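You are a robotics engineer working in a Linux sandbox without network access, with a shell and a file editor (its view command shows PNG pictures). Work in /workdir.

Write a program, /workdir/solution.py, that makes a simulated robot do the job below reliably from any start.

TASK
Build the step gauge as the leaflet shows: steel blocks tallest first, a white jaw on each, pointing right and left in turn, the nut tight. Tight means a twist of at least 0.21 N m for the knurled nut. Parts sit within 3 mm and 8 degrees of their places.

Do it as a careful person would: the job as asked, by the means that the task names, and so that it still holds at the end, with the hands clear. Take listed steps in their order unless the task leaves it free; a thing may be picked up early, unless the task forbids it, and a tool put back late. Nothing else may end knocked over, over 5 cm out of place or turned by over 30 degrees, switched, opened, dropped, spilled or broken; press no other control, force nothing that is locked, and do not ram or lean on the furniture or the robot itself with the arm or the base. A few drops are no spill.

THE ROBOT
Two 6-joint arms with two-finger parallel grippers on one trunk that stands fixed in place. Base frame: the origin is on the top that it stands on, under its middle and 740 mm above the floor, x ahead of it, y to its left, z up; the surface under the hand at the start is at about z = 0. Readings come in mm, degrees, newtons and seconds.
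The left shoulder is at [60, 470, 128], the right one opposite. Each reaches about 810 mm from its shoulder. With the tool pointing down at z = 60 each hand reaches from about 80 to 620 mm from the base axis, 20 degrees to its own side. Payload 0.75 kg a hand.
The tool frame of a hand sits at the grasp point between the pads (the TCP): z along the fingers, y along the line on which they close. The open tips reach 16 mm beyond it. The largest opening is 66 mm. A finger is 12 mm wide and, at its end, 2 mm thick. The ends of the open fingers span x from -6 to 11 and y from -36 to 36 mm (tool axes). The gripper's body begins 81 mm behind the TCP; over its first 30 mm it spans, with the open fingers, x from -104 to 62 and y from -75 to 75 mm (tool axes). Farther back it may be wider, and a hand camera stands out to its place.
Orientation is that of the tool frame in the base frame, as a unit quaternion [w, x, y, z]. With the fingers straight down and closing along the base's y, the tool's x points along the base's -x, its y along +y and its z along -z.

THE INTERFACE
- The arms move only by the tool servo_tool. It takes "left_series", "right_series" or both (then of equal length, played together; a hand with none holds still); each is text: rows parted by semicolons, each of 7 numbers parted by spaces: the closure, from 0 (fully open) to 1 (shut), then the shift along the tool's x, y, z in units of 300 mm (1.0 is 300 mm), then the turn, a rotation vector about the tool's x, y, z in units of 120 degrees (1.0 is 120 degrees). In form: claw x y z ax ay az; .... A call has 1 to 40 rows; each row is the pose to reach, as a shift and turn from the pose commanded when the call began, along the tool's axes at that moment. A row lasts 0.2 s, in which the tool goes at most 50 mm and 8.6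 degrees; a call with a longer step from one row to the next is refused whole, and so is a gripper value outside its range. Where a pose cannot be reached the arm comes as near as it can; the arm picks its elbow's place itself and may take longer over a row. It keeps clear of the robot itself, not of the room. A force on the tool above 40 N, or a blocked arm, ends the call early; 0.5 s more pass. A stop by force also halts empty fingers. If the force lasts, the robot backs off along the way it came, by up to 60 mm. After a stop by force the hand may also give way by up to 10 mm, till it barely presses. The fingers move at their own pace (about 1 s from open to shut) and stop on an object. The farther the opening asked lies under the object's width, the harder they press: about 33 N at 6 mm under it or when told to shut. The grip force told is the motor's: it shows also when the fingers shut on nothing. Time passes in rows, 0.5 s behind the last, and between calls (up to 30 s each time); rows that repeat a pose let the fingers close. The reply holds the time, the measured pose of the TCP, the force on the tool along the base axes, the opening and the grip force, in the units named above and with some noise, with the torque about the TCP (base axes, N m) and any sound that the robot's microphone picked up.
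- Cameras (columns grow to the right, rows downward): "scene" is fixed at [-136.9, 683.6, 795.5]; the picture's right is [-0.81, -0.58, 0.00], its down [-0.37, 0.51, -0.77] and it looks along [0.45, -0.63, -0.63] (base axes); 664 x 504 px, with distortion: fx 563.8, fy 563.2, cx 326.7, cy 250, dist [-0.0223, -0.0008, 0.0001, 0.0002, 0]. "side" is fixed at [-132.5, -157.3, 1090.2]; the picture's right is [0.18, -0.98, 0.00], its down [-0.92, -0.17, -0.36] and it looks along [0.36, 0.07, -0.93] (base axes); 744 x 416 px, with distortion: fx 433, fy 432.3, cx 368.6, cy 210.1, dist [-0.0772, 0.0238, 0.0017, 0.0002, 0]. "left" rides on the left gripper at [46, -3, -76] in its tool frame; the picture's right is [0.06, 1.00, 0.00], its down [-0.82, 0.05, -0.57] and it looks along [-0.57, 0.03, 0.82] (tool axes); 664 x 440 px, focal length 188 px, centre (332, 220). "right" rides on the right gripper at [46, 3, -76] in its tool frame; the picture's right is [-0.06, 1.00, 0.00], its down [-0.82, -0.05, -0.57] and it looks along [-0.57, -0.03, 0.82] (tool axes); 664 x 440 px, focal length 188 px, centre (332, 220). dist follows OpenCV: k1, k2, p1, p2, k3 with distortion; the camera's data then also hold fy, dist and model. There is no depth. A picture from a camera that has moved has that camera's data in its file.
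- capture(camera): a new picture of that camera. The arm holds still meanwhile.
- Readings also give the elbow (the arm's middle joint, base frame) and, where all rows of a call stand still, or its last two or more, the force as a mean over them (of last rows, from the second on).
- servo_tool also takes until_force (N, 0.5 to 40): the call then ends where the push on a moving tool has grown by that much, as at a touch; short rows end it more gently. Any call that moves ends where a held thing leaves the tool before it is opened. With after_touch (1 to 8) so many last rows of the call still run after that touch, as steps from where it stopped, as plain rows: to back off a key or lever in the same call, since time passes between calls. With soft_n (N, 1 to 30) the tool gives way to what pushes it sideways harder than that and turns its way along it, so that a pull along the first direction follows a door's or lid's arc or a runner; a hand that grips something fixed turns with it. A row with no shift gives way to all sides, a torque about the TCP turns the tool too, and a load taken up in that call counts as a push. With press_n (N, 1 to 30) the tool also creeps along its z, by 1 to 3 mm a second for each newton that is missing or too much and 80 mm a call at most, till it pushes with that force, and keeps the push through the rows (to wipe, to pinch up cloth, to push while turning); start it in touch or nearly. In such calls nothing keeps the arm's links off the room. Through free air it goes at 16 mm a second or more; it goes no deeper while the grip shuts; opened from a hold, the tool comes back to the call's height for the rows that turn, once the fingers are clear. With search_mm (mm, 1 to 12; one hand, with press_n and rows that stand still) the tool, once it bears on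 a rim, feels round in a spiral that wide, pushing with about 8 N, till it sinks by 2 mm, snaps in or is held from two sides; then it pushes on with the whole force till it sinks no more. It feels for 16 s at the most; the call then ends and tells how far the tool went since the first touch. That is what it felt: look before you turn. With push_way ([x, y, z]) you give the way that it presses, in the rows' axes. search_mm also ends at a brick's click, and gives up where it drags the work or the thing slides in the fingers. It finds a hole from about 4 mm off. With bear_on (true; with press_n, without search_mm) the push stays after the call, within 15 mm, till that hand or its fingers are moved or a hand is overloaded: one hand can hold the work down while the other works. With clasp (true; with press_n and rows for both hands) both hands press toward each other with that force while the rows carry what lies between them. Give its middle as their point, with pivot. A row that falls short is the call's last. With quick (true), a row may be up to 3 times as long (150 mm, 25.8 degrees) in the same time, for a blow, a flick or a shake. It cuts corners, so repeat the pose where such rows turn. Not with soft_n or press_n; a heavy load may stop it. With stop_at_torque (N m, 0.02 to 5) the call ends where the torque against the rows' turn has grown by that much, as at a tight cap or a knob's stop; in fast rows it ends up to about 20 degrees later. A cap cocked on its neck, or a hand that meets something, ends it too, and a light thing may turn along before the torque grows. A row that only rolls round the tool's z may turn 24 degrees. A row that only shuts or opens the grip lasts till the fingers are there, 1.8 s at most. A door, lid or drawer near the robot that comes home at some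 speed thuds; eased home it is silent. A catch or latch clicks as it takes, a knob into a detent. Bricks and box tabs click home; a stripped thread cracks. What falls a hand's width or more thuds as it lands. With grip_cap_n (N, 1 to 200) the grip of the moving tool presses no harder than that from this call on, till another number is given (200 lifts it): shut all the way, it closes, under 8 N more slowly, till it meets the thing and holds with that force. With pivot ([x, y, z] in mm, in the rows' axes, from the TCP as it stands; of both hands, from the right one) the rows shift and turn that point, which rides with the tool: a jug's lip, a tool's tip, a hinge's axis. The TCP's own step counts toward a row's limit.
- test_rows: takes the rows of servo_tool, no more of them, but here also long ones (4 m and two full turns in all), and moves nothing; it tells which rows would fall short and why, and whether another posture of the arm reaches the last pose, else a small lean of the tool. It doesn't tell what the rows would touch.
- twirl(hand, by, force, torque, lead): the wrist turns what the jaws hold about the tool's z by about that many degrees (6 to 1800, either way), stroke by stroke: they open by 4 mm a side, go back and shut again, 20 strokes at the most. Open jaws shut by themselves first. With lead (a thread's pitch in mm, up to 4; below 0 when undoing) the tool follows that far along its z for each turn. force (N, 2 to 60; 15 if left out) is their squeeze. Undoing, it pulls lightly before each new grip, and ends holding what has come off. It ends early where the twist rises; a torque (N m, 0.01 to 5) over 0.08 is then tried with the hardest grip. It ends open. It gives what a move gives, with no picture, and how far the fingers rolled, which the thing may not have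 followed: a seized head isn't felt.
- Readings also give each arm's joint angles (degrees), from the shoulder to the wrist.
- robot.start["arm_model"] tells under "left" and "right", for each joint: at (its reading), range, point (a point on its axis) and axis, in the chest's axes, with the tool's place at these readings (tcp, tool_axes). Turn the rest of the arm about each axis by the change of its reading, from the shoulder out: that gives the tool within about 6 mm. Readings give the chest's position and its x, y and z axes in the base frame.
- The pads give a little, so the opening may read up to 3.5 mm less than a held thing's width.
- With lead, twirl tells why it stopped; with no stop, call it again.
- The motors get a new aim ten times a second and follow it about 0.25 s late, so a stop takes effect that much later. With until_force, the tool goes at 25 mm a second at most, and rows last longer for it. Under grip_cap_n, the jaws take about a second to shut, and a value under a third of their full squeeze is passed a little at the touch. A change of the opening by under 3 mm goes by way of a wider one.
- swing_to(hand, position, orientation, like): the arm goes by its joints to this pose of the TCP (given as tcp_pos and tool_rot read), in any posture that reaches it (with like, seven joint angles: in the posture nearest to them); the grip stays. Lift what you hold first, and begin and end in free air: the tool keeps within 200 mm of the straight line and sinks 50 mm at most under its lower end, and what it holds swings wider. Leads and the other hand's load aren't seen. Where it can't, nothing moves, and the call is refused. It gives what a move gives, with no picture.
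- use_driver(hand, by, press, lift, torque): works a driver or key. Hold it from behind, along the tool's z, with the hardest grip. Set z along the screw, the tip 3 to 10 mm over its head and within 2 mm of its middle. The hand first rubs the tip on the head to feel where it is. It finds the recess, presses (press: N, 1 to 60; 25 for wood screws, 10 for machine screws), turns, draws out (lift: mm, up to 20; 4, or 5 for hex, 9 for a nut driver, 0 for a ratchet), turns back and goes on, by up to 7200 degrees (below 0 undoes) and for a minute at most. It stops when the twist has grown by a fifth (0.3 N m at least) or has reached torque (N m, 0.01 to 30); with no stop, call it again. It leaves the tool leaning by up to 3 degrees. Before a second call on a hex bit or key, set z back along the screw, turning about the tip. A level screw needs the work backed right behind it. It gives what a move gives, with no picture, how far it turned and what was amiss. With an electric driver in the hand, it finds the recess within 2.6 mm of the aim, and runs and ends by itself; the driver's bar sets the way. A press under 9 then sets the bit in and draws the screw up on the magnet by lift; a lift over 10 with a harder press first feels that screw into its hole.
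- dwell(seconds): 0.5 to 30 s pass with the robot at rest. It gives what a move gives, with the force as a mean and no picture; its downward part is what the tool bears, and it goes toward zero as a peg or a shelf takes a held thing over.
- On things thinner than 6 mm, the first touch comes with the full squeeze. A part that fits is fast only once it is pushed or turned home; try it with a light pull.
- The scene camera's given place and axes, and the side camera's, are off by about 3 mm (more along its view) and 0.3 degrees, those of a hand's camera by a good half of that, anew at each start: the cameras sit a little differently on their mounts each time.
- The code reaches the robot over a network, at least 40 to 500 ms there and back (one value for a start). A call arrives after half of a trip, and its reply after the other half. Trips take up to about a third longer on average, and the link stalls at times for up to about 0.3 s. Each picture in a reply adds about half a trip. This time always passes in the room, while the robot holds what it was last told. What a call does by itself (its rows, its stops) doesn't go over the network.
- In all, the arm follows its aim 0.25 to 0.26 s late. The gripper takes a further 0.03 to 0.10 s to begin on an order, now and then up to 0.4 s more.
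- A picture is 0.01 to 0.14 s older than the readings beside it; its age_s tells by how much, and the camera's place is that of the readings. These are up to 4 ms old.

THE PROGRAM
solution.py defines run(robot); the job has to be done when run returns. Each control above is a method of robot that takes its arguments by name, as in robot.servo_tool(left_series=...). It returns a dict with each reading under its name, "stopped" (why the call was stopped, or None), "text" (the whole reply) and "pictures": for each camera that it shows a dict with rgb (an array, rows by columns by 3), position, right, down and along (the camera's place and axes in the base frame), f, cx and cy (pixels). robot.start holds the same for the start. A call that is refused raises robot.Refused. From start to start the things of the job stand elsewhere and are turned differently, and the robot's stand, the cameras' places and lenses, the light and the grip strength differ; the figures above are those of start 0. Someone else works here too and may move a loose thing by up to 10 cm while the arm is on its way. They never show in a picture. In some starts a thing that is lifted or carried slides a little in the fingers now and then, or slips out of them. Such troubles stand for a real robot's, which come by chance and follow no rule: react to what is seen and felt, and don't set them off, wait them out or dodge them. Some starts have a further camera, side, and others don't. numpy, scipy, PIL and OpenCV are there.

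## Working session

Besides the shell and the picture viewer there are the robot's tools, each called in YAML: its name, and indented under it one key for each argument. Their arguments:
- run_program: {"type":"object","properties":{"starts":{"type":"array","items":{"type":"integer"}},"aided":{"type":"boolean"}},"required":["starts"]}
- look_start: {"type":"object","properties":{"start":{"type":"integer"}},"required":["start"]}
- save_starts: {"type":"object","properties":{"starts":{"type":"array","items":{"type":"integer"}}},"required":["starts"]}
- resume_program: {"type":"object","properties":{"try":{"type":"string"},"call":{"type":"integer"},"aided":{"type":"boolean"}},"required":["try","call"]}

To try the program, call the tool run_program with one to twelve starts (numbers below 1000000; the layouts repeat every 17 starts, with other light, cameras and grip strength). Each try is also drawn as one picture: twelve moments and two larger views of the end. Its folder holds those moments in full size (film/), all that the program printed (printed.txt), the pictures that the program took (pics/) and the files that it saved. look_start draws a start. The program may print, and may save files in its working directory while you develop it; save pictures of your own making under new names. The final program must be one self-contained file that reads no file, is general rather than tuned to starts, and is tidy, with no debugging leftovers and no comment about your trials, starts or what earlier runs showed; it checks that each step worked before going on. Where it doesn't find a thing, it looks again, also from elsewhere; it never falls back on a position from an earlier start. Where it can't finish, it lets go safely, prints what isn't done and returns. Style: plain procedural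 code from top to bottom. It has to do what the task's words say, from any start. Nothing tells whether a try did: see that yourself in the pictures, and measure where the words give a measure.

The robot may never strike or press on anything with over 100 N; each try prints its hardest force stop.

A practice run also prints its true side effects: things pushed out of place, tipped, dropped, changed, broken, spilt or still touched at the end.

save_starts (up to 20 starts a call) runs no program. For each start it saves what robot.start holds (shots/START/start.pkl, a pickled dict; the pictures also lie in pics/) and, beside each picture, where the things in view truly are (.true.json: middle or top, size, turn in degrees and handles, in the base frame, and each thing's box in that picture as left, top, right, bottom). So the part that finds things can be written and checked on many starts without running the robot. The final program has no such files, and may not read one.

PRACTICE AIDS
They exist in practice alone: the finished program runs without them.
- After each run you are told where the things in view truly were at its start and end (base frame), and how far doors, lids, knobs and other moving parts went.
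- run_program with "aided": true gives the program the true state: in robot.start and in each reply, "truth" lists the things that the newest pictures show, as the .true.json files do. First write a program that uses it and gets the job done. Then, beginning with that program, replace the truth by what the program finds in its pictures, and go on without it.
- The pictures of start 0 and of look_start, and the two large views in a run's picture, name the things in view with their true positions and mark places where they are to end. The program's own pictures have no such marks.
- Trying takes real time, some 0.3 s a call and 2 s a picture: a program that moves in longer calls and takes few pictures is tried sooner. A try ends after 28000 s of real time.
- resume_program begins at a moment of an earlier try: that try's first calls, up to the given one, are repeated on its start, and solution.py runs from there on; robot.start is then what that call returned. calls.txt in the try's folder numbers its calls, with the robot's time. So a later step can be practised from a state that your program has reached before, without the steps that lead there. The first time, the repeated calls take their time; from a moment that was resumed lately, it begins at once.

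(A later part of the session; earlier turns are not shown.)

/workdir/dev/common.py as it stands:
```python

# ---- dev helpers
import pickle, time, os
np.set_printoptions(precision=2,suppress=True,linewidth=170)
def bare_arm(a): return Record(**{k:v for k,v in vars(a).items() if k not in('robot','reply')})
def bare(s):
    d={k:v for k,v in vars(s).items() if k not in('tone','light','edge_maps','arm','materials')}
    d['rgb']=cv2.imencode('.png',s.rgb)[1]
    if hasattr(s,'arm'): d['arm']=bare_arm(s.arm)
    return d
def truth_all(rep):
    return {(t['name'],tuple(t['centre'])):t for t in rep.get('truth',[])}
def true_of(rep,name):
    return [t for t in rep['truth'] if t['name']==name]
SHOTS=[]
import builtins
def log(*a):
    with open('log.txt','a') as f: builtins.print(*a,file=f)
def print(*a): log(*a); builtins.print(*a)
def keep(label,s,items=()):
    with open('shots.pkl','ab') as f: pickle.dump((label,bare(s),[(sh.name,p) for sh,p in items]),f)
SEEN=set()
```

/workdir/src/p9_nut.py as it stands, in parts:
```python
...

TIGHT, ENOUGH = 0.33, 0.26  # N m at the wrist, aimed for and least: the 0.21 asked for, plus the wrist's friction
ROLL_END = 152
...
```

resume_program:
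  try: "runs/043_start85"
  call: 691
  aided: true

```text
start 85: the program ran to its end; ended at 1787 s after 147 calls; force stops 0; side effects: none; picture: runs/045_start85/film.png
truly, at the start (base frame, mm): step gauge base middle [249.0, -37.0, 78.0], turned -7.0 degrees; thirty millimetre block middle [367.0, 75.0, 27.0], turned 154.0 degrees; ceramic jaw middle [173.0, -325.0, 5.0], turned -32.0 degrees; twenty-four millimetre block middle [158.0, 200.0, 12.0], turned -124.0 degrees; ceramic jaw middle [215.0, -188.0, 21.0], turned 85.0 degrees; eighteen millimetre block middle [368.0, 168.0, 21.0], turned 152.0 degrees; ceramic jaw middle [379.0, -325.0, 5.0], turned -138.0 degrees; twelve millimetre block middle [125.0, 5.0, 6.0], turned -142.0 degrees; ceramic jaw middle [357.0, -179.0, 17.0], turned -26.0 degrees; knurled nut middle [246.0, -401.0, 9.0], turned -143.0 degrees; jaw board middle [256.0, -177.0, 8.0], turned -84.0 degrees; block board middle [353.0, 146.0, 6.0], turned -83.0 degrees; step gauge leaflet middle [564.0, -121.0, 133.0], turned -91.0 degrees
truly, at the end (base frame, mm): step gauge base middle [248.0, -39.0, 78.0], turned -6.0 degrees; thirty millimetre block middle [248.0, -39.0, 37.0], turned 174.0 degrees; ceramic jaw middle [270.0, -41.0, 57.0], turned -7.0 degrees; twenty-four millimetre block middle [248.0, -39.0, 74.0], turned -97.0 degrees; ceramic jaw middle [227.0, -37.0, 91.0], turned 174.0 degrees; eighteen millimetre block middle [249.0, -39.0, 105.0], turned 174.0 degrees; ceramic jaw middle [227.0, -36.0, 141.0], turned 172.0 degrees; twelve millimetre block middle [248.0, -39.0, 130.0], turned 172.0 degrees; ceramic jaw middle [270.0, -42.0, 119.0], turned -8.0 degrees; knurled nut middle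 [248.0, -39.0, 155.0], turned 118.0 degrees; jaw board middle [256.0, -177.0, 8.0], turned -84.0 degrees; block board middle [353.0, 146.0, 6.0], turned -83.0 degrees; step gauge leaflet middle [564.0, -121.0, 133.0], turned -91.0 degrees
begin nut 176.0 base -7.0 -2.3170242521053646
T 0.15 stopped 14 -0.18 nut 177.0 base -7.0 -> nut 163.0 base -7.0
T 0.19 stopped 29 -0.23 nut 163.0 base -7.0 -> nut 147.0 base -7.0
T 0.22 stopped 10 -0.08 nut 147.0 base -7.0 -> nut 138.0 base -7.0
T 0.25 stopped 13 -0.05 nut 138.0 base -7.0 -> nut 135.0 base -7.0
T 0.28 stopped 20 -0.11 nut 135.0 base -7.0 -> nut 129.0 base -7.0
T 0.31 ran on 98 0.1 nut 129.0 base -7.0 -> nut 126.0 base -7.0
   twists [ 0.09  0.1  -0.02  0.27  0.23  0.19  0.23] J6 -112 [-3.6 -0.3  0.4] 26.9
steps 0.25 nut 119.0 base -7.0
fast nut 118.0 base -7.0
['t: 1787.2', 'fingers rolled: 90.0', 'strokes: 2'] nut 118.0 base -6.0
```

```bash
cd /workdir; sed -i 's/TIGHT, ENOUGH = 0.33, 0.26 /TIGHT, ENOUGH = 0.33, 0.25 /' src/p9_nut.py; grep -h "TEXT" runs/04[23]_*/log.txt | sed 's/TEXT [0-9.]* //; s/row [0-9]*/row N/; s/left\|right/X/' | sort | uniq -c | sort -rn | cut -c1-200 | head; python3 - <<'E'
import re,glob,itertools,numpy as np
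for f in sorted(glob.glob('/workdir/runs/04[23]_*/log.txt')):
    T=open(f).read(); first=T.split('PLAN')[0]
    M=[[int(x) for x in re.findall(r"\('\d\d ', (-?\d+)",l)] for l in first.split('\n') if "('30 '" in l]
    if not M: continue
    tot=sorted((sum(M[r][c] for c,r in enumerate(p)) for p in itertools.permutations(range(len(M)),4)),reverse=True) if len(M)>=4 else [0,0]
    L=T.split('\n'); tries=T.count('   aim '); parts=T.count('   down ')+T.count('   pull ')
    print(f[14:25],len(M),'margin',tot[0]-tot[1],'aims',tries,'/',parts,'unjam',T.count('unjam'),'wide',T.count('wide'),'2nd look',T.count('signs 2'),'min hold',min(re.findall(r'   hold (0\.\d\d)',T)),'min base',min(re.findall(r'   base (0\.\d\d)',T)),'min sight',sorted(re.findall(r'  sight (0\.\d\d)',T))[:2],'left',max(map(float,re.findall(r'   down (-?[\d.]+)',T))))
E
```

```text
     16 ['stopped in row N (X hand): the torque grew by the amount asked; the commanded pose is now the measured one']
      6 ['stopped in row N (X hand): the held thing left the tool; the commanded pose is now the measured one']
042_start76 3 margin 0 aims 2 / 2 unjam 0 wide 0 2nd look 0 min hold 0.62 min base 0.79 min sight ['0.01', '0.75'] left 1.7
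042_start77 3 margin 0 aims 9 / 9 unjam 5 wide 0 2nd look 3 min hold 0.65 min base 0.69 min sight ['0.02', '0.69'] left 2.5
042_start78 4 margin 52 aims 9 / 9 unjam 5 wide 0 2nd look 0 min hold 0.72 min base 0.63 min sight ['0.75', '0.78'] left 1.7
042_start79 4 margin 56 aims 9 / 9 unjam 5 wide 0 2nd look 0 min hold 0.69 min base 0.60 min sight ['0.72', '0.76'] left 2.1
042_start80 4 margin 27 aims 10 / 8 unjam 4 wide 0 2nd look 0 min hold 0.63 min base 0.64 min sight ['0.75', '0.76'] left 2.5
042_start81 4 margin 54 aims 10 / 9 unjam 7 wide 0 2nd look 1 min hold 0.58 min base 0.61 min sight ['0.71', '0.71'] left 7.3
042_start82 4 margin 54 aims 9 / 9 unjam 3 wide 0 2nd look 0 min hold 0.68 min base 0.68 min sight ['0.67', '0.75'] left 2.2
042_start83 4 margin 60 aims 9 / 9 unjam 5 wide 0 2nd look 1 min hold 0.66 min base 0.64 min sight ['0.70', '0.73'] left 13.5
042_start84 3 margin 0 aims 2 / 2 unjam 7 wide 0 2nd look 0 min hold 0.63 min base 0.71 min sight ['0.76', '0.89'] left 16.6
043_start10 4 margin 46 aims 17 / 9 unjam 7 wide 0 2nd look 0 min hold 0.63 min base 0.68 min sight ['0.27', '0.67'] left 12.4
043_start85 4 margin 45 aims 10 / 9 unjam 0 wide 0 2nd look 0 min hold 0.63 min base 0.59 min sight ['0.04', '0.74'] left 2.2
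043_start88 4 margin 65 aims 11 / 10 unjam 3 wide 1 2nd look 0 min hold 0.54 min base 0.70 min sight ['0.59', '0.75'] left 7.3
043_start90 4 margin 51 aims 11 / 9 unjam 3 wide 0 2nd look 2 min hold 0.64 min base 0.72 min sight ['0.75', '0.81'] left 2.5
043_start91 4 margin 56 aims 9 / 9 unjam 4 wide 0 2nd look 0 min hold 0.73 min base 0.68 min sight ['0.74', '0.77'] left 3.1
043_start92 4 margin 41 aims 22 / 9 unjam 12 wide 0 2nd look 0 min hold 0.64 min base 0.60 min sight ['0.71', '0.73'] left 62.0
043_start93 4 margin 30 aims 12 / 9 unjam 8 wide 0 2nd look 0 min hold 0.59 min base 0.57 min sight ['0.67', '0.69'] left 13.1
043_start97 4 margin 62 aims 10 / 9 unjam 3 wide 0 2nd look 0 min hold 0.58 min base 0.64 min sight ['0.66', '0.70'] left 2.6
043_start98 4 margin 54 aims 10 / 9 unjam 7 wide 0 2nd look 1 min hold 0.68 min base 0.68 min sight ['0.67', '0.70'] left 83.3
043_start99 4 margin 48 aims 10 / 9 unjam 2 wide 0 2nd look 0 min hold 0.63 min base 0.74 min sight ['0.68', '0.72'] left 2.9
```

```bash
cd /workdir; grep -B22 "sticks at" runs/043_start88/log.txt | grep -v creep | cut -c1-110; echo; grep -B4 "did not get" runs/043_start91/log.txt runs/042_start82/log.txt -h | grep -v creep | cut -c1-130; grep -B12 "shifted too far" runs/042_start76/log.txt | cut -c1-120
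```

```text
   down 0.2 drop 0 [ -0.8   0.3 114.2] 114
   signs [43. 39.]
PLAN t1066 12 mm block [425. 231.   6.] left lean 18 flip 1 cost 8 open 42 drop 0
  sight 0.80 [-0.1  0.5 -0.4] [ 0.1 -0.5 -0. ]
  at grip [ 0.3  0.1 -0.6] [-0.4, 0.2, 1.2] None
   hold 0.77 [ 0.3 -0.  -1.6] tip 2.1 w 23.4
   base 0.70 [ -1.5   0.4 154.5] [-0.36  0.09  0.  ] from [ 54.  12. 169.]
   hold 0.79 [ 0.   0.1 -0.1] tip 0.1 w 23.4
   base 0.78 [ -0.4  -0.2 155.6] [-0.63 -0.19 -0.06] from [  0.  25. 180.]
   tip at [-0.5 -0.3 -0.3]
   aim [0 0] above [  0.   -0.3 158.9]
   hold 0.83 [ 0.1 -0.  -0.1] tip 0.1 w 23.4
   depth 2 [ -0.2   0.1 155.1] [  0.6   0.7 153.6] [-0.3, -2.1, -0.5]
   hold 0.84 [ 0. -0. -0.] tip -0.0 w 23.4
   depth 5 [  0.3   0.5 151.5] [  0.3   0.7 151.1] [-0.2, 0.8, -2.8]
   hold 0.84 [-0. -0.  0.] tip -0.0 w 23.4
   depth 8 [  0.2   0.5 148.4] [ -0.1   0.4 148. ] [0.8, 0.5, -1.8]
    slide [  0.6   0.5 139.8] step 8.0 [-0.2, -1.6, -2.2]
    slide [  0.1   0.5 131.9] step 8.0 [-0.4, -2.0, -0.5]
   hold 0.77 [ 0.  -0.1 -0.1] tip -0.1 w 23.4
   down 7.3 drop 6 [  0.1   0.2 131.3] 124
Trying again: the 12 mm block sticks at the top of the rod.

PLAN t1217 nut [ 117. -156.    9.] right lean 0 flip 1 cost 7 open 44 drop 0
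  sight 0.74 [0.5 0.5 0.3] [0.1 0.1 0. ]
  at grip [-0.3  0.8 -0.2] [1.9, 2.3, -1.9] None
  width 0.3
Trying again: the fingers did not get the nut.
--
  at grip [ 0.2  0.5 -0.6] [0.9, -0.2, -0.9] None
TEXT 1074.9 ['stopped in row 7 (left hand): the held thing left the tool; the commanded pose is now the measured one']
STOP left 1074.9 stopped in row 7 (left hand): the held thing left the tool; the commanded pose is now the measured one [330.1, 30
  width 0.1
Trying again: the fingers did not get the 24 mm block.
      flat 0.63 62
      hole [np.float64(0.3), np.float64(11.9), np.float64(-1.6)]
  patch 0.76 [330. 261.] [('30 ', 62, np.float64(0.63)), ('24 ', 42, np.float64(0.58)), ('18 ', 16, np.float64(0.4)), ('
  patch 0.53 [186. 408.] [] 
PLAN t708 30 mm block [334. 260.  14.] left lean 30 flip 1 cost 19 open 42 drop 0
  sight 0.76 [ 0.7 -1.   0. ] [-0.5  0.4  0. ]
  at grip [0.4 0.2 0. ] [-1.6, 0.5, 1.1] None
   hold 0.79 [-0.4 -0.  -1.5] tip 1.7 w 23.8
   base 0.79 [ -1.   -0.9 155.4] [-0.31 -0.01 -0.45] from [ 52.  51. 181.]
   hold 0.79 [-0.   0.1 -0. ] tip -0.1 w 23.8
   base 0.84 [  0.1  -0.7 155. ] [-0.22  0.23 -0.31] from [  1.  14. 179.]
   tip at [-0.2 -1.3  0. ]
Trying again: the 30 mm block has shifted too far in the fingers.
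```

```bash
cd /workdir && wc -l src/*.py && cat dev/mk.sh && cat dev/ed.py && cat src/p8_act.py
```

```text
  179 src/p1_geom.py
  165 src/p2_arm.py
  195 src/p3_see.py
  185 src/p4_plan.py
   83 src/p5_cal.py
  179 src/p6_a_survey.py
  192 src/p6_b_find.py
  184 src/p7_grip.py
  316 src/p8_act.py
  149 src/p9_nut.py
  105 src/p9_z_job.py
 1932 total
#!/bin/bash
cd /workdir; cat src/p*.py dev/common.py "$@" > solution.py; python3 -m py_compile solution.py && echo ok
def sub(p,old,new):
    s=open(p).read(); assert s.count(old)==1,(p,old,s.count(old)); open(p,'w').write(s.replace(old,new))
def cut(p,a,b,new):
    s=open(p).read(); i=s.index(a); j=s.index(b,i) if b else len(s); open(p,'w').write(s[:i]+new+s[j:])


# ---------------------------------------------------------------- handling

def holds(arm):
    return -4.5 < arm.width - 2 * arm.load.high[1] < 2.5


def measure_hold(arm, shot, slips, slack):
    """The likeliest pose of the held part, and its score, of fits begun at these slides and tilts between the pads."""
    shape, guess = arm.load, shot.tool @ arm.hold
    pads = carry(inverse(arm.hold), (4, 0, 9))
    starts = [shot.tool @ shift(4 + x, 0, 9 + z) @ about_y(tip) @ shift(-4, 0, -9) @ arm.hold for x, z, tip in slips]
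    fits = [fit([shot], shape, guess, (0.4, 4 * slack, 0.4), (2 * slack, 0.4, 2 * slack), start, shot.tool,
                pivot=pads, reaches=(4, 3, 2, 1.5, 1, 1)) for start in starts]
    return max(fits, key=lambda result: support([shot], shape, result[0])
               - 0.2 / slack * norm(turn_of(result[0] @ inverse(guess))))


def check_hold(arm, shot):
    """Find how the part sits between the fingers, where it may have slid or tipped; False if that isn't clear."""
    h0=arm.hold #DEV
    if not holds(arm):
        name, arm.load = arm.load.name, None
        raise Trouble(f"the {name} has left the fingers")
    pose, score = measure_hold(arm, shot, grid((0, -2.5, 2.5), (0, 3), (0, -8, 8)), 1)
    if score < 0.55:
        far_pose, far_score = measure_hold(arm, shot, grid(range(-10, 11, 5), (-4, 1, 6), range(-36, 37, 12)), 4)
        log('   wide %.2f %.2f'%(score,far_score)); keep('wide',shot,[(arm.load,pose),(arm.load,far_pose)]) #DEV
        if far_score > score + 0.08:
            pose, score = far_pose, far_score
    if score > 0.4:
        arm.hold = inverse(shot.tool) @ pose
    log('   hold %.2f'%score,(arm.hold-h0)[:3,3].round(1),'tip %.1f'%turn_of(arm.hold@inverse(h0))[1],'w',arm.width) #DEV
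    return score > 0.4


def sight_part(cell, arm, pick):
    """Look at the part from over it, and correct its pose; a part that isn't there is forgotten."""
    part, shot = pick.part, look(arm)
    others, steps = others_near(cell, part.middle, part), np.arange(-9, 9.1, 1)
    start, _ = scan([shot], part.shape, part.pose, grid(steps, steps, [0]), others)
    pose, score = fit([shot], part.shape, start, (0.7, 0.7, 2), (4, 4, 1.2), others=others)
    log('  sight %.2f'%score,(pose-part.pose)[:3,3].round(1),turn_of(pose@inverse(part.pose)).round(1)); keep('pick',shot,[(part.shape,pose)]) #DEV
    if score < 0.45:
        forget(cell, part)
        raise Trouble(f"the {part.shape.name} is not where it was")
    move_thing(part, pose)


def forget(cell, part):
    """Blocks are told apart by comparing them, so a doubt about one is a doubt about all."""
    blocks = [other for other in cell.parts if other.shape is not JAW and other.shape is not NUT]
    doubtful = blocks if any(part is block for block in blocks) else [part]
    cell.parts = [other for other in cell.parts if not any(other is one for one in doubtful)]


def pick_up(cell, pick):
    arm, part = pick.arm, pick.part
    tool = part.pose @ pick.symmetry @ pick.grip
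    up = way_out(tool)
    set_fingers(arm, pick.opening)
    go(cell, arm, frame(40 * up) @ tool)
    sight_part(cell, arm, pick)
    tool = part.pose @ pick.symmetry @ pick.grip
    straight(arm, frame(14 * up) @ tool, pace=15)
    settle(arm, frame(14 * up) @ tool, within=1, tries=2)
    straight(arm, tool, pace=8)
    settle(arm, tool, within=1.2, tries=1)
    arm.load, arm.hold = part.shape, inverse(pick.grip)
    arm.hold[[0, 2], 3] = (inverse(tool_now(arm)) @ part.pose @ pick.symmetry)[[0, 2], 3]
    log('  at grip',(inverse(tool)@tool_now(arm))[:3,3].round(1),arm.reply[arm.name+'_force'],arm.reply['stopped']) #DEV
    set_fingers(arm, 0)
    if holds(arm):
        straight(arm, frame(35 * up) @ tool, pace=12, free=False)
    if not holds(arm):
        log('  width',arm.width) #DEV
        arm.load = None
        set_fingers(arm, max(pick.opening, min(WIDEST, arm.width + 10)))
        forget(cell, part)
        raise Trouble(f"the fingers did not get the {part.shape.name}")
    cell.parts = [other for other in cell.parts if other is not part]


def put_down(cell, arm, spot):
    go(cell, arm, shift(0, 0, 30) @ spot @ inverse(arm.hold))
    check_hold(arm, look(arm))
    tool = spot @ inverse(arm.hold)
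    tool[2, 3] += max(0, 1 - carry(tool, finger_points(arm.width))[:, 2].min())
    straight(arm, shift(0, 0, 10) @ tool, pace=15)
    straight(arm, shift(0, 0, -1) @ tool, pace=6)
    cell.parts.append(make_thing(arm.load, spot))
    set_fingers(arm, 2 * arm.load.high[1] + 18)
    arm.load = None
    straight(arm, shift(0, 0, 40) @ tool, pace=15, free=False)


def set_aside(cell, arm):
    """Put the held part on a free spot, from where it can be taken anew."""
    check_hold(arm, look(arm))
    part = make_thing(arm.load, tool_now(arm) @ arm.hold)
    grips = [Record(arm=arm, kind=rise, grip=shift(0, 0, rise) @ inverse(arm.hold), cost=rise) for rise in (0, 5, 15)]
    plans = relay_plan(cell, part, grips, rod_options(cell, part.shape, obstacles(cell)))
    if not plans:
        raise Trouble(f"no spot to set the {part.shape.name} down")
    put_down(cell, arm, plans[0].spot)
    cell.unchecked = False


def sight_rod(cell, shot, part):
    """The base's pose as a hand finds it from here, looking past this part."""
    others = solids_of(cell.built + [part])
    pose, score = scan([shot], BASE, cell.base.pose, table_moves(7, 0.75), others)
    for _ in range(2):
        pose, score = fit([shot], BASE, pose, (0.5, 0.5, 1), (3, 3, 1.5), others=others, pivot=(0, 0, 120))
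    return pose, score


def hole_place(arm, base):
    """Where the held part's lower mouth is, in the axes of the gauge's base."""
    return (inverse(base) @ tool_now(arm) @ arm.hold)[:3, 3]


def lookouts(cell, arm, spin):
    """Two poses beside the rod from which the camera sees its tip past the held part, at different angles."""
    marks = carry(cell.base.pose, np.vstack([grid((-2, 2), (-2, 2), (ROD_TOP - 8, ROD_TOP)),
                                             grid((-11, 11), (15, 22.5), [REST_TOP])]))
    screens = [placed(finger, shift(0, side * arm.width / 2, 0)) for finger, side in zip(FINGER, (-1, 1))]
    screens += [placed(planes, arm.hold) for planes in arm.load.solids]
    options, steps = [], range(-52, 53, 13)
    for x, y, z in grid(steps, steps, (2, 14, 30, 50)):
        tool = cell.base.pose @ shift(x, y, LOWEST_HOVER + z) @ spin @ inverse(arm.hold)
        covered = np.any([hidden(carry(inverse(tool), marks), arm.camera[:3, 3], planes, -2) for planes in screens], 0)
        across, down, along = carry(inverse(tool @ arm.camera), marks).T
        covered |= (np.abs(across) > 1.6 * along) | (np.abs(down) > 1.05 * along)
        ray = (tool @ arm.camera)[:3, 3] - marks[0]
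        ray /= norm(ray)
        steep = max(0, ray[2] - 0.88) * (arm.load is NUT)  # from straight above, the last jaw's edges mislead
        options.append(Record(tool=tool, ray=ray, cost=150 * covered.mean() + 1000 * steep + norm((x, y, z)) + 10 * (z < 9)))
    things, cargo, chosen = obstacles(cell), cargo_points(arm.load, arm.hold), []

    def usable(option):
        joints = joints_for(arm, option.tool)
        return joint_room(joints) > 3 and free_room(arm, joints, things, arm.width, cargo) > 6

    for _ in range(2):
        best = next(filter(usable, cheapest(options, None)), None)
        if best is None:
            raise Trouble(f"the {arm.load.name} cannot be held over the rod")
        chosen.insert(0, best.tool)
        for option in options:
            option.cost -= 200 * min(0.6, norm(option.ray - best.ray))
    return chosen


def view_rod(cell, arm, spin):
    """See how the held part and the rod lie; gives the base's pose, with the tip where the sight lines cross."""
    old_tip = carry(cell.base.pose, (0, 0, ROD_TOP))
    firmness, pull, turns = np.eye(3) / 6 ** 2, np.zeros(3), []
    for tool in lookouts(cell, arm, spin):
        go(cell, arm, tool)
        shot = look(arm)
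        if not check_hold(arm, shot):
            raise Trouble(f"the {arm.load.name} sits badly in the fingers")
        base, score = sight_rod(cell, shot, make_thing(arm.load, shot.tool @ arm.hold))
        log('   base %.2f'%score,carry(inverse(cell.base.pose)@base,(0,0,156)).round(1),turn_of(base@inverse(cell.base.pose)),'from',hole_place(arm,base).round()); keep('hover',shot,[(arm.load,shot.tool@arm.hold),(BASE,base)]) #DEV
        if score > 0.45:
            tip = carry(base, (0, 0, ROD_TOP))
            ray = tip - shot.pose[:3, 3]
            along = np.outer(ray, ray) / (ray @ ray)
            weight = (np.eye(3) - along) / 0.45 ** 2 + along / 2.2 ** 2
            firmness, pull = firmness + weight, pull + weight @ (tip - old_tip)
            turns.append(turn_of(base @ inverse(cell.base.pose)))
    if not turns:
        cell.mapped = False
        raise Trouble("the base is not where it was")
    log('   tip at',(np.linalg.solve(firmness, pull)@cell.base.pose[:3,:3]).round(1)) #DEV
    return frame(np.linalg.solve(firmness, pull)) @ turned(cell.base.pose, np.mean(turns, 0) * (0.5, 0.5, 1), old_tip)


def bearing(arm, tool, force):
    """The joint angles to aim for so that the held part, kept at this pose by what is under it, presses straight down."""
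    joints = joints_for(arm, tool)
    rises = [(tool_at(arm, joints + step) @ arm.hold - tool @ arm.hold)[2, 3] for step in np.eye(6)]
    return joints - force * np.degrees(np.degrees(rises) / 1000 / STIFFNESS)


def wiggle(arm, tool, radius, force=0):
    """Move to and fro across a pose in several directions, pressing down lightly."""
    star = [shift(*point[:2], 0) @ tool for point in ring(radius, 0, 5)[[0, 2, 4, 1, 3, 0]]]
    follow(arm, [bearing(arm, pose, force) for pose in [tool] + star + [tool]], pace=2, free=False)


def press_on(arm, base, tool):
    """From the pose in which the part just meets the tip, press on little by little; True if the rod goes in."""
    hold = arm.hold
    for depth in (2, 5, 8, 12):
        goal = frame(-depth * base[:3, 2]) @ tool
        straight(arm, goal, pace=2.5, free=depth < 4)
        b=hole_place(arm,base) #DEV
        if hole_place(arm, base)[2] > ROD_TOP - 3:
            wiggle(arm, goal, 1.8)
        check_hold(arm, look(arm))
        place = hole_place(arm, base)
        log('   depth',depth,b.round(1),place.round(1),arm.reply[arm.name+'_force']) #DEV
        if place[2] < ROD_TOP - (2.8 if arm.load is NUT else 5):
            return norm(place[:2]) < 5
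        if place[2] > ROD_TOP - 2.5 and (depth > 7 or norm(turn_of(arm.hold @ inverse(hold))) > 3):
            return False
    return False


def hold_over_tip(cell, arm, spin, aim):
    """Bring the part's hole just over the rod; gives the base's pose and the tool's pose at the touch."""
    base = view_rod(cell, arm, spin)
    touch = base @ shift(*aim, ROD_TOP) @ spin @ inverse(arm.hold)
    if rod_cost(arm, touch, obstacles(cell), arm.load, ROD_TOP)[1] is None:
        raise Trouble(f"the {arm.load.name} has shifted too far in the fingers")
    straight(arm, shift(0, 0, 9) @ touch, pace=12)
    straight(arm, shift(0, 0, 3) @ touch, pace=6)
    settle(arm, shift(0, 0, 3) @ touch, within=0.8, tries=3)
    log('   aim',np.array(aim),'above',hole_place(arm,base).round(1)) #DEV
    return base, touch


def find_tip(cell, arm, spin):
    """Feel for the rod's tip with the part's hole, round the place that the camera gives; gives the base's pose."""
    for aim in [(0, 0), (0, 0), *ring(2, 0, 4)[:, :2], (0, 0), *ring(3.5, 0, 6)[:, :2]]:
        base, touch = hold_over_tip(cell, arm, spin, aim)
        if press_on(arm, base, touch):
            return base
        lift_off(arm, base)
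    raise Trouble(f"the {arm.load.name} does not go onto the rod")


def slide_down(arm, base, spin, level):
    """Slide the part down the rod in steps, going along with where the rod guides it; gives what is left to go."""
    def on_axis(left):
        return base @ shift(*axis, level + left) @ spin @ inverse(arm.hold)

    def left():
        return hole_place(arm, base)[2] - level

    axis, stalls = hole_place(arm, base)[:2] / 2, 0
    while stalls < 5:
        before = left()
        step = min(before + 2.5, 8 if before + level > ROD_TOP - 24 else 18)
        straight(arm, on_axis(before - step), pace=5, free=False)
        log('    slide',hole_place(arm,base).round(1),'step %.1f'%step,arm.reply[arm.name+'_force']) #DEV
        if before - left() > 0.7 * step:
            axis = 0.4 * axis + 0.5 * hole_place(arm, base)[:2]
        if left() < 3 or before - left() < 0.4 * step:
            check_hold(arm, look(arm))
            if left() < 3 + stalls:
                break
            stalls += 1
            straight(arm, on_axis(left() + 1), pace=4, free=False)
            wiggle(arm, on_axis(left() - 1), 1 + 0.4 * stalls, 4 + stalls)
            log('    unjam',hole_place(arm,base).round(1),arm.reply[arm.name+'_force'],axis) #DEV
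    return left()


def lift_off(arm, base):
    """Raise the part till it is clear of the rod's tip."""
    straight(arm, frame((ROD_TOP + 12 - hole_place(arm, base)[2]) * base[:3, 2]) @ tool_now(arm), pace=6, free=False)


def put_on_rod(cell, arm, spin):
    shape, level = arm.load, stack_top(cell)
    base = find_tip(cell, arm, spin)
    tool = base @ shift(0, 0, level) @ spin @ inverse(arm.hold)
    drop = rod_cost(arm, tool, obstacles(cell), shape, level)[1] or 0
    left = slide_down(arm, base, spin, level + drop) + drop
    log('   down',round(left,1),'drop',drop,hole_place(arm,base).round(1),level) #DEV
    if left > 7 and level + left > ROD_TOP - 26:
        lift_off(arm, base)
        raise Trouble(f"the {shape.name} sticks at the top of the rod")
    set_fingers(arm, 2 * shape.high[1] + 12)
    arm.load = None
    lift_off(arm, base)


def merit_of(shot, things):
    return sum(support([shot], thing.shape, thing.pose, solids_of(things[:k] + things[k + 1:]))
               for k, thing in enumerate(things))


def signs_of(cell, shot, part, rises):
    """How much better a picture fits the gauge with the part, at these heights over its place, than without."""
    base, _ = sight_rod(cell, shot, part)
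    move, gains = base @ inverse(cell.base.pose), []
    things = [make_thing(thing.shape, move @ thing.pose) for thing in [cell.base] + cell.built]
    for rise in rises:
        pose, _ = fit([shot], part.shape, shift(0, 0, rise) @ move @ part.pose, 2, 1.2, others=solids_of(things),
                      reaches=(3, 2, 1.5, 1))
        gains.append(merit_of(shot, things + [make_thing(part.shape, pose)]))
    return np.array(gains) - merit_of(shot, things)


def check_stack(cell, shape):
    """Count the part as built in if it is seen on the rod: from where the hand is, or else from the front.

    One that has stopped short of its place counts too, as the next part pushes it down."""
    level, shot = stack_top(cell), look(cell.placer)
    part = make_thing(shape, cell.base.pose @ shift(0, 0, level) @ spins_of(cell, shape)[0])
    signs = signs_of(cell, shot, part, (0, 5))
    keep('after',shot,[(shape,part.pose),(BASE,cell.base.pose)]); log('   signs',signs.round()) #DEV
    if signs.max() < 14:
        shots = close_shots(cell, part.middle, 170, (35, 48, 60), 2, toward=-cell.base.pose[:3, 1])
        signs = np.mean([signs_of(cell, shot, part, range(0, ROD_TOP - level - 3, 5)) for shot in shots or [shot]], 0)
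        [keep('stack',s,[(shape,part.pose),(BASE,cell.base.pose)]) for s in shots]; log('   signs',len(shots),signs.round()) #DEV
    cell.unchecked = False
    if signs.max() < 11:
        raise Trouble(f"the {shape.name} is not on the rod")
    cell.built.append(part)
    cell.failed = []
```

```bash
cd /workdir && cat src/p1_geom.py src/p2_arm.py
```

```text
"""Build the step gauge: four blocks and four jaws on the rod in turn, then the nut.

Lengths are in mm and angles in degrees; a pose is a 4 x 4 matrix in the base frame.
Things are located by fitting their known edges to the pictures.
"""
import itertools
from types import SimpleNamespace as Record

import cv2
import numpy as np
from scipy.optimize import least_squares, linear_sum_assignment
from scipy.spatial import ConvexHull


class Trouble(Exception):
    """A step did not work."""


# ---------------------------------------------------------------- poses

def frame(place=(0, 0, 0), turn=(0, 0, 0)):
    pose = np.eye(4)
    pose[:3, :3] = cv2.Rodrigues(np.radians(np.array(turn, float)))[0]
    pose[:3, 3] = place
    return pose


def shift(x, y, z):
    return frame((x, y, z))


def about_x(angle):
    return frame(turn=(angle, 0, 0))


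def about_y(angle):
    return frame(turn=(0, angle, 0))


def about_z(angle):
    return frame(turn=(0, 0, angle))


def inverse(pose):
    back = np.eye(4)
    back[:3, :3] = pose[:3, :3].T
    back[:3, 3] = -pose[:3, 3] @ pose[:3, :3]
    return back


def carry(pose, points):
    return np.asarray(points) @ pose[:3, :3].T + pose[:3, 3]


def turn_of(pose):
    return np.degrees(cv2.Rodrigues(pose[:3, :3])[0].ravel())


def heading(vector):
    return np.degrees(np.arctan2(vector[1], vector[0]))


def lean_of(pose):
    """Angle between the pose's z axis and straight up."""
    return np.degrees(np.arccos(np.clip(pose[2, 2], -1, 1)))


def turned(pose, turn, pivot):
    return frame(pivot, turn) @ frame(-np.asarray(pivot, float)) @ pose


def between(first, last, share):
    step = inverse(first) @ last
    return first @ frame(step[:3, 3] * share, turn_of(step) * share)


def norm(vectors):
    return np.linalg.norm(vectors, axis=-1)


def grid(*axes):
    return np.array(list(itertools.product(*axes)), float)


# ---------------------------------------------------------------- shapes
# A shape has short edge pieces (middle and half span), upright cylinders whose
# outline depends on the view, convex solids that hide edges, and boxes to keep clear of.

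def line(start, end, pieces):
    start, end = np.array(start, float), np.array(end, float)
    middles = start + np.outer((np.arange(pieces) + 0.5) / pieces, end - start)
    return np.hstack([middles, np.tile((end - start) / pieces / 2, (pieces, 1))])


def ring(radius, z, pieces):
    angle = np.arange(pieces) * 2 * np.pi / pieces
    cos, sin, half = np.cos(angle), np.sin(angle), 2 * radius / pieces
    return np.stack([radius * cos, radius * sin, z + 0 * cos, -half * sin, half * cos, 0 * cos], 1)


def box_edges(low, high, pieces):
    corner = grid(*zip(low, high))
    return np.vstack([line(corner[i], corner[i | bit], count)
                      for bit, count in zip((4, 2, 1), pieces) for i in range(8) if not i & bit])


def solid(points):
    planes = ConvexHull(np.array(points, float)).equations
    return planes[np.unique(planes.round(3), axis=0, return_index=True)[1]]


def box_solid(low, high):
    return solid(grid(*zip(low, high)))


def round_solid(radius, low, high):
    return solid(np.vstack([ring(radius, low, 16), ring(radius, high, 16)])[:, :3])


def placed(planes, pose):
    return planes @ inverse(pose)


def make_shape(name, edges, solids, boxes, posts=()):
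    low, high = np.min([b[0] for b in boxes], 0), np.max([b[1] for b in boxes], 0)
    return Record(name=name, edges=np.vstack(edges), solids=solids, boxes=boxes, posts=posts,
                  low=low, high=high, middle=(low + high) / 2, height=high[2])


def drilled_box(name, low, high, pieces, mouth):
    edges = [box_edges(low, high, pieces), ring(mouth, 0, 10), ring(mouth, high[2], 10)]
    return make_shape(name, edges, [box_solid(low, high)], [(low, high)])


PLATE_TOP, STACK_FOOT, REST_TOP, ROD_TOP = 20, 22, 144.6, 156


def base_shape():
    """The rod stands on the origin, the backrest behind it at +y; right is +x."""
    plate = (-60, -37.5, 0), (60, 37.5, PLATE_TOP)
    side = [(12.6, PLATE_TOP), (22.5, PLATE_TOP), (22.5, REST_TOP), (15.3, REST_TOP), (12.6, 137)]
    edges = [box_edges((-60, -37.5, 0.5), plate[1], (14, 9, 2)), ring(2.2, ROD_TOP, 8), ring(3, 143.5, 8)]
    for x in (-11, 11):
        for k, pieces in enumerate((2, 14, 2, 1, 14)):
            edges.append(line((x, *side[k]), (x, *side[(k + 1) % 5]), pieces))
    edges += [line((-11, *side[k]), (11, *side[k]), 5) for k in (2, 3)]
    solids = [box_solid(*plate), solid([(x, *p) for x in (-11, 11) for p in side]),
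              round_solid(3, PLATE_TOP, ROD_TOP - 1)]
    boxes = [plate, ((-13, 12.6, 0), (13, 23, REST_TOP)), ((-5, -3, 0), (5, 12, ROD_TOP))]
    return make_shape("base", edges, solids, boxes, [(3, PLATE_TOP, 143, 14), (3, 143, 155, 4)])


BASE = base_shape()
BLOCKS = [drilled_box(f"{h} mm block", (-12, -12, 0), (12, 12, h), (6, 6, h // 4), 5)
          for h in (30, 24, 18, 12)]
JAW = drilled_box("jaw", (-12, -12, 0), (56, 12, 10), (14, 6, 2), 4.4)
KNURL = [ring(13, 18, 20), ring(14, 17, 20), ring(14, 6, 20)]
NUT = make_shape("nut", KNURL + [ring(9, 0, 12), ring(3.5, 18, 8)],
                 [solid(np.vstack(KNURL)[:, :3]), round_solid(9, 0, 6.5)],
                 [((-13, -13, 0), (13, 13, 18))], [(14, 7, 17, 3), (9, 0, 6, 2)])

BLOCK_BOARD = make_shape("block board", [box_edges((-75, -70, 0), (75, 70, 12), (15, 14, 2))],
                         [box_solid((-75, -70, 0), (75, 70, 12))], [((-75, -70, 0), (75, 70, 12))])
JAW_BOARD_BOXES = [((-55, -100, 0), (55, 100, 8)), ((-30, -96, 8), (-22, 96, 16)), ((22, -96, 8), (30, 96, 16))]
JAW_BOARD = make_shape("jaw board", [box_edges(*box, (pieces, 16, 1)) for box, pieces in zip(JAW_BOARD_BOXES, (12, 1, 1))],
                       [box_solid(*box) for box in JAW_BOARD_BOXES], JAW_BOARD_BOXES)


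def leaflet_shape():
    """A card on a foot plate; it faces -y and leans back by 30 degrees."""
    card = [(-210, -96.5, 0), (210, -96.5, 0), (210, 56, 265), (-210, 56, 265)]
    foot = [(-210, 96.5, 0), (210, 96.5, 0)]
    edges = [line(card[k - 1], card[k], 24) for k in range(4)] + [line(card[k], foot[k], 12) for k in (0, 1)]
    boxes = [((-210, -97 + 0.577 * z, 0), (210, 97, z + 22)) for z in range(0, 250, 22)]
    return make_shape("leaflet", edges, [solid(card + foot)], boxes)


LEAFLET = leaflet_shape()


# ---------------------------------------------------------------- arms
# The six joints: turn, shoulder, elbow, forearm roll, wrist bend, wrist roll.

UPPER_ARM, FOREARM, HAND, ELBOW_SKEW = 305.94, 300.0, 200.0, 11.31
JOINT_LOW = np.array([-150, -95, 27, -100, 12, -166])
JOINT_HIGH = np.array([150, 64, 156, 100, 121, 166])
FRICTION = np.array([0.12, 0.62, 0.33, 0.08, 0.1, 0.15])  # first guess of each joint's dead band
STIFFNESS = np.array([70, 220, 230, 18, 60, 10])  # N m per radian
WIDEST = 66.0
CRUISE = 290  # at this height the fingers clear everything on the table
DOWN = about_y(180)


def links(arm, joints):
    """Poses of the elbow, the wrist and the tool."""
    elbow = (frame(arm.shoulder, (0, 0, joints[0])) @ about_y(joints[1] + ELBOW_SKEW)
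             @ frame((0, 0, UPPER_ARM), (0, joints[2] - ELBOW_SKEW, 0)))
    wrist = elbow @ frame((0, 0, FOREARM), (0, 0, joints[3])) @ about_y(joints[4])
    return elbow, wrist, wrist @ frame((0, 0, HAND), (0, 0, joints[5]))


def tool_at(arm, joints):
    return links(arm, joints)[2]


def joints_for(arm, pose):
    wrist = pose[:3, 3] - HAND * pose[:3, 2] - arm.shoulder
    span = norm(wrist)
    slope = np.degrees(np.arctan2(np.hypot(wrist[0], wrist[1]), wrist[2]))
    upper, fore = (slope + sign * np.degrees(np.arccos(min(1, (a * a + span * span - b * b) / (2 * a * span))))
                   for sign, a, b in ((-1, UPPER_ARM, FOREARM), (1, FOREARM, UPPER_ARM)))
    rest = (about_y(-fore) @ about_z(-heading(wrist)) @ pose)[:3, :3]
    return np.array([heading(wrist), upper - ELBOW_SKEW, fore - upper + ELBOW_SKEW, heading(rest[:, 2]),
                     lean_of(rest), heading((-rest[2, 0], rest[2, 1]))])


def elbow_room(joints):
    """How much farther the upper arm may lean back and out to the side, where a wall can stand."""
    turn, shoulder = np.radians(joints[:2])
    return 96 - abs(np.sin(turn)) * (20 * np.cos(shoulder) - 320 * np.sin(shoulder)) - 35 * abs(np.cos(turn))


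def joint_room(joints):
    return min((joints - JOINT_LOW).min(), (JOINT_HIGH - joints).min(), elbow_room(joints))


def camera_pose(picture):
    u, _, v = np.linalg.svd(np.array([picture["right"], picture["down"], picture["along"]], float).T)
    pose = frame(picture["position"])
    pose[:3, :3] = u @ v
    return pose


def pose_read(reply, name):
    w, *axis = reply[name + "_tool_rot"]
    angle = 2 * np.degrees(np.arctan2(norm(axis), w))
    return frame(reply[name + "_tcp_pos"], np.array(axis) * angle / max(norm(axis), 1e-9))


def make_arm(robot, name):
    """The camera's place on the hand is kept twice: as told, and as found."""
    start = robot.start
    shoulder = np.add(start["chest position"], start["arm_model"][name]["point"][1]).round()
    camera = inverse(pose_read(start, name)) @ camera_pose(start["pictures"][name])
    arm = Record(robot=robot, name=name, shoulder=shoulder, offsets=np.zeros(6), opening=WIDEST,
                 friction=FRICTION, told=camera, camera=camera, load=None, hold=None)
    note(arm, start)
    arm.goal = arm.read
    arm.home = joints_for(arm, shift(340, shoulder[1], CRUISE) @ DOWN)
    return arm


def note(arm, reply):
    """Take in the readings of a reply."""
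    arm.read = joints_for(arm, pose_read(reply, arm.name))
    arm.width = reply[arm.name + "_gripper_width"]
    arm.reply = reply
    extra=[l for l in reply['text'].split('\n') if not l.startswith(('t:','left_','right_','chest')) and 'joints allow' not in l and l.strip()] #DEV
    if any(l not in SEEN for l in extra): log('TEXT',reply['t'],[l for l in extra if l not in SEEN]); SEEN.update(l for l in extra if 'so far' in l) #DEV


def joints_now(arm):
    return arm.read + arm.offsets


def tool_now(arm):
    return tool_at(arm, joints_now(arm))


def aim_for(arm, read):
    """The pose to command so that the arm, sagging at the shoulder, comes to these readings."""
    return tool_at(arm, read - [0, 0.4 + 1.3 * np.sin(np.radians(read[1] + ELBOW_SKEW)), 0.3, 0, 0, 0])


def send(arm, start, aims, **options):
    """Play the aims as rows; start is the pose commanded before."""
    while aims:
        steps = (inverse(start) @ aim for aim in aims[:40])
        steps = list(itertools.takewhile(lambda step: norm(turn_of(step)) < 165, steps))
        rows = [[1 - arm.opening / WIDEST, *(s[:3, 3] / 300), *(turn_of(s) / 120)] for s in steps]
        text = ";".join(" ".join(f"{value:.5f}" for value in row) for row in rows)
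        note(arm, arm.robot.servo_tool(**{arm.name + "_series": text}, **options))
        if arm.reply["stopped"]:
            if not options: log('STOP',arm.name,arm.reply['t'],arm.reply['stopped'],arm.reply[arm.name+'_tcp_pos'],arm.read.round(),arm.reply[arm.name+'_force']) #DEV
            arm.goal = arm.read
            return False
        start, aims = aims[len(steps) - 1], aims[len(steps):]
    return True


def follow(arm, path, pace=30, free=True, **options):
    """Move through true joint angles, leading each joint by its dead band and easing off at the end.

    In free air the move counts from where the arm is, which removes its last error;
    in touch it counts from the last goal, so that no push builds up unseen."""
    first = arm.read if free else arm.goal
    here, aims = first, []
    for there in path:
        there = there - arm.offsets
        step = inverse(tool_at(arm, here)) @ tool_at(arm, there)
        swing = there - here
        count = int(max(norm(step[:3, 3]) / pace, norm(turn_of(step)) / 6.5, np.abs(swing).max() / 6.5,
                        np.abs(swing[:3]).max() / 2.5)) + 1
        lead = arm.friction * np.clip(swing / 0.06, -1, 1)
        aims += [aim_for(arm, here + swing * (k + 1) / count + lead) for k in range(count)]
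        here = there
    aims += [aims[-1], aims[-1], aim_for(arm, here)]
    rows, last = [], aim_for(arm, first)
    for aim in aims:
        step = inverse(last) @ aim
        count = int(max(norm(step[:3, 3]) / 48, norm(turn_of(step)) / 8.3)) + 1
        rows += [between(last, aim, (k + 1) / count) for k in range(count)]
        last = aim
    arm.goal = here
    done = send(arm, aim_for(arm, first), rows, **options)
    if done and free and np.abs(here - first).max() < 12:
        short = np.clip((here - arm.read) * np.sign(swing), -0.3, 0.3) * (np.abs(swing) > 0.15)
        arm.friction = np.clip(arm.friction + 0.2 * short, 0.2 * FRICTION, 1.6 * FRICTION)
    return done


def straight(arm, goal, pace=30, free=True, **options):
    """Move the tool in a straight line."""
    start = tool_at(arm, (arm.read if free else arm.goal) + arm.offsets)
    count = int(norm(goal[:3, 3] - start[:3, 3]) / 20) + 1
    path = [joints_for(arm, between(start, goal, (k + 1) / count)) for k in range(count)]
    if np.abs(np.diff([joints_now(arm)] + path, axis=0)).max() > 90:
        raise Trouble(f"the {arm.name} arm cannot move straight to where it is needed")
    return follow(arm, path, pace, free, **options)


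def settle(arm, goal, within=0.6, tries=3):
    """Bring the tool onto a nearby pose in free air."""
    for _ in range(tries):
        miss = inverse(goal) @ tool_now(arm)
        if norm(miss[:3, 3]) < within and norm(turn_of(miss)) < within:
            break
        straight(arm, goal, pace=12)


def set_fingers(arm, opening, **options):
    arm.opening = opening
    send(arm, np.eye(4), [np.eye(4)] * 3, **options)
```

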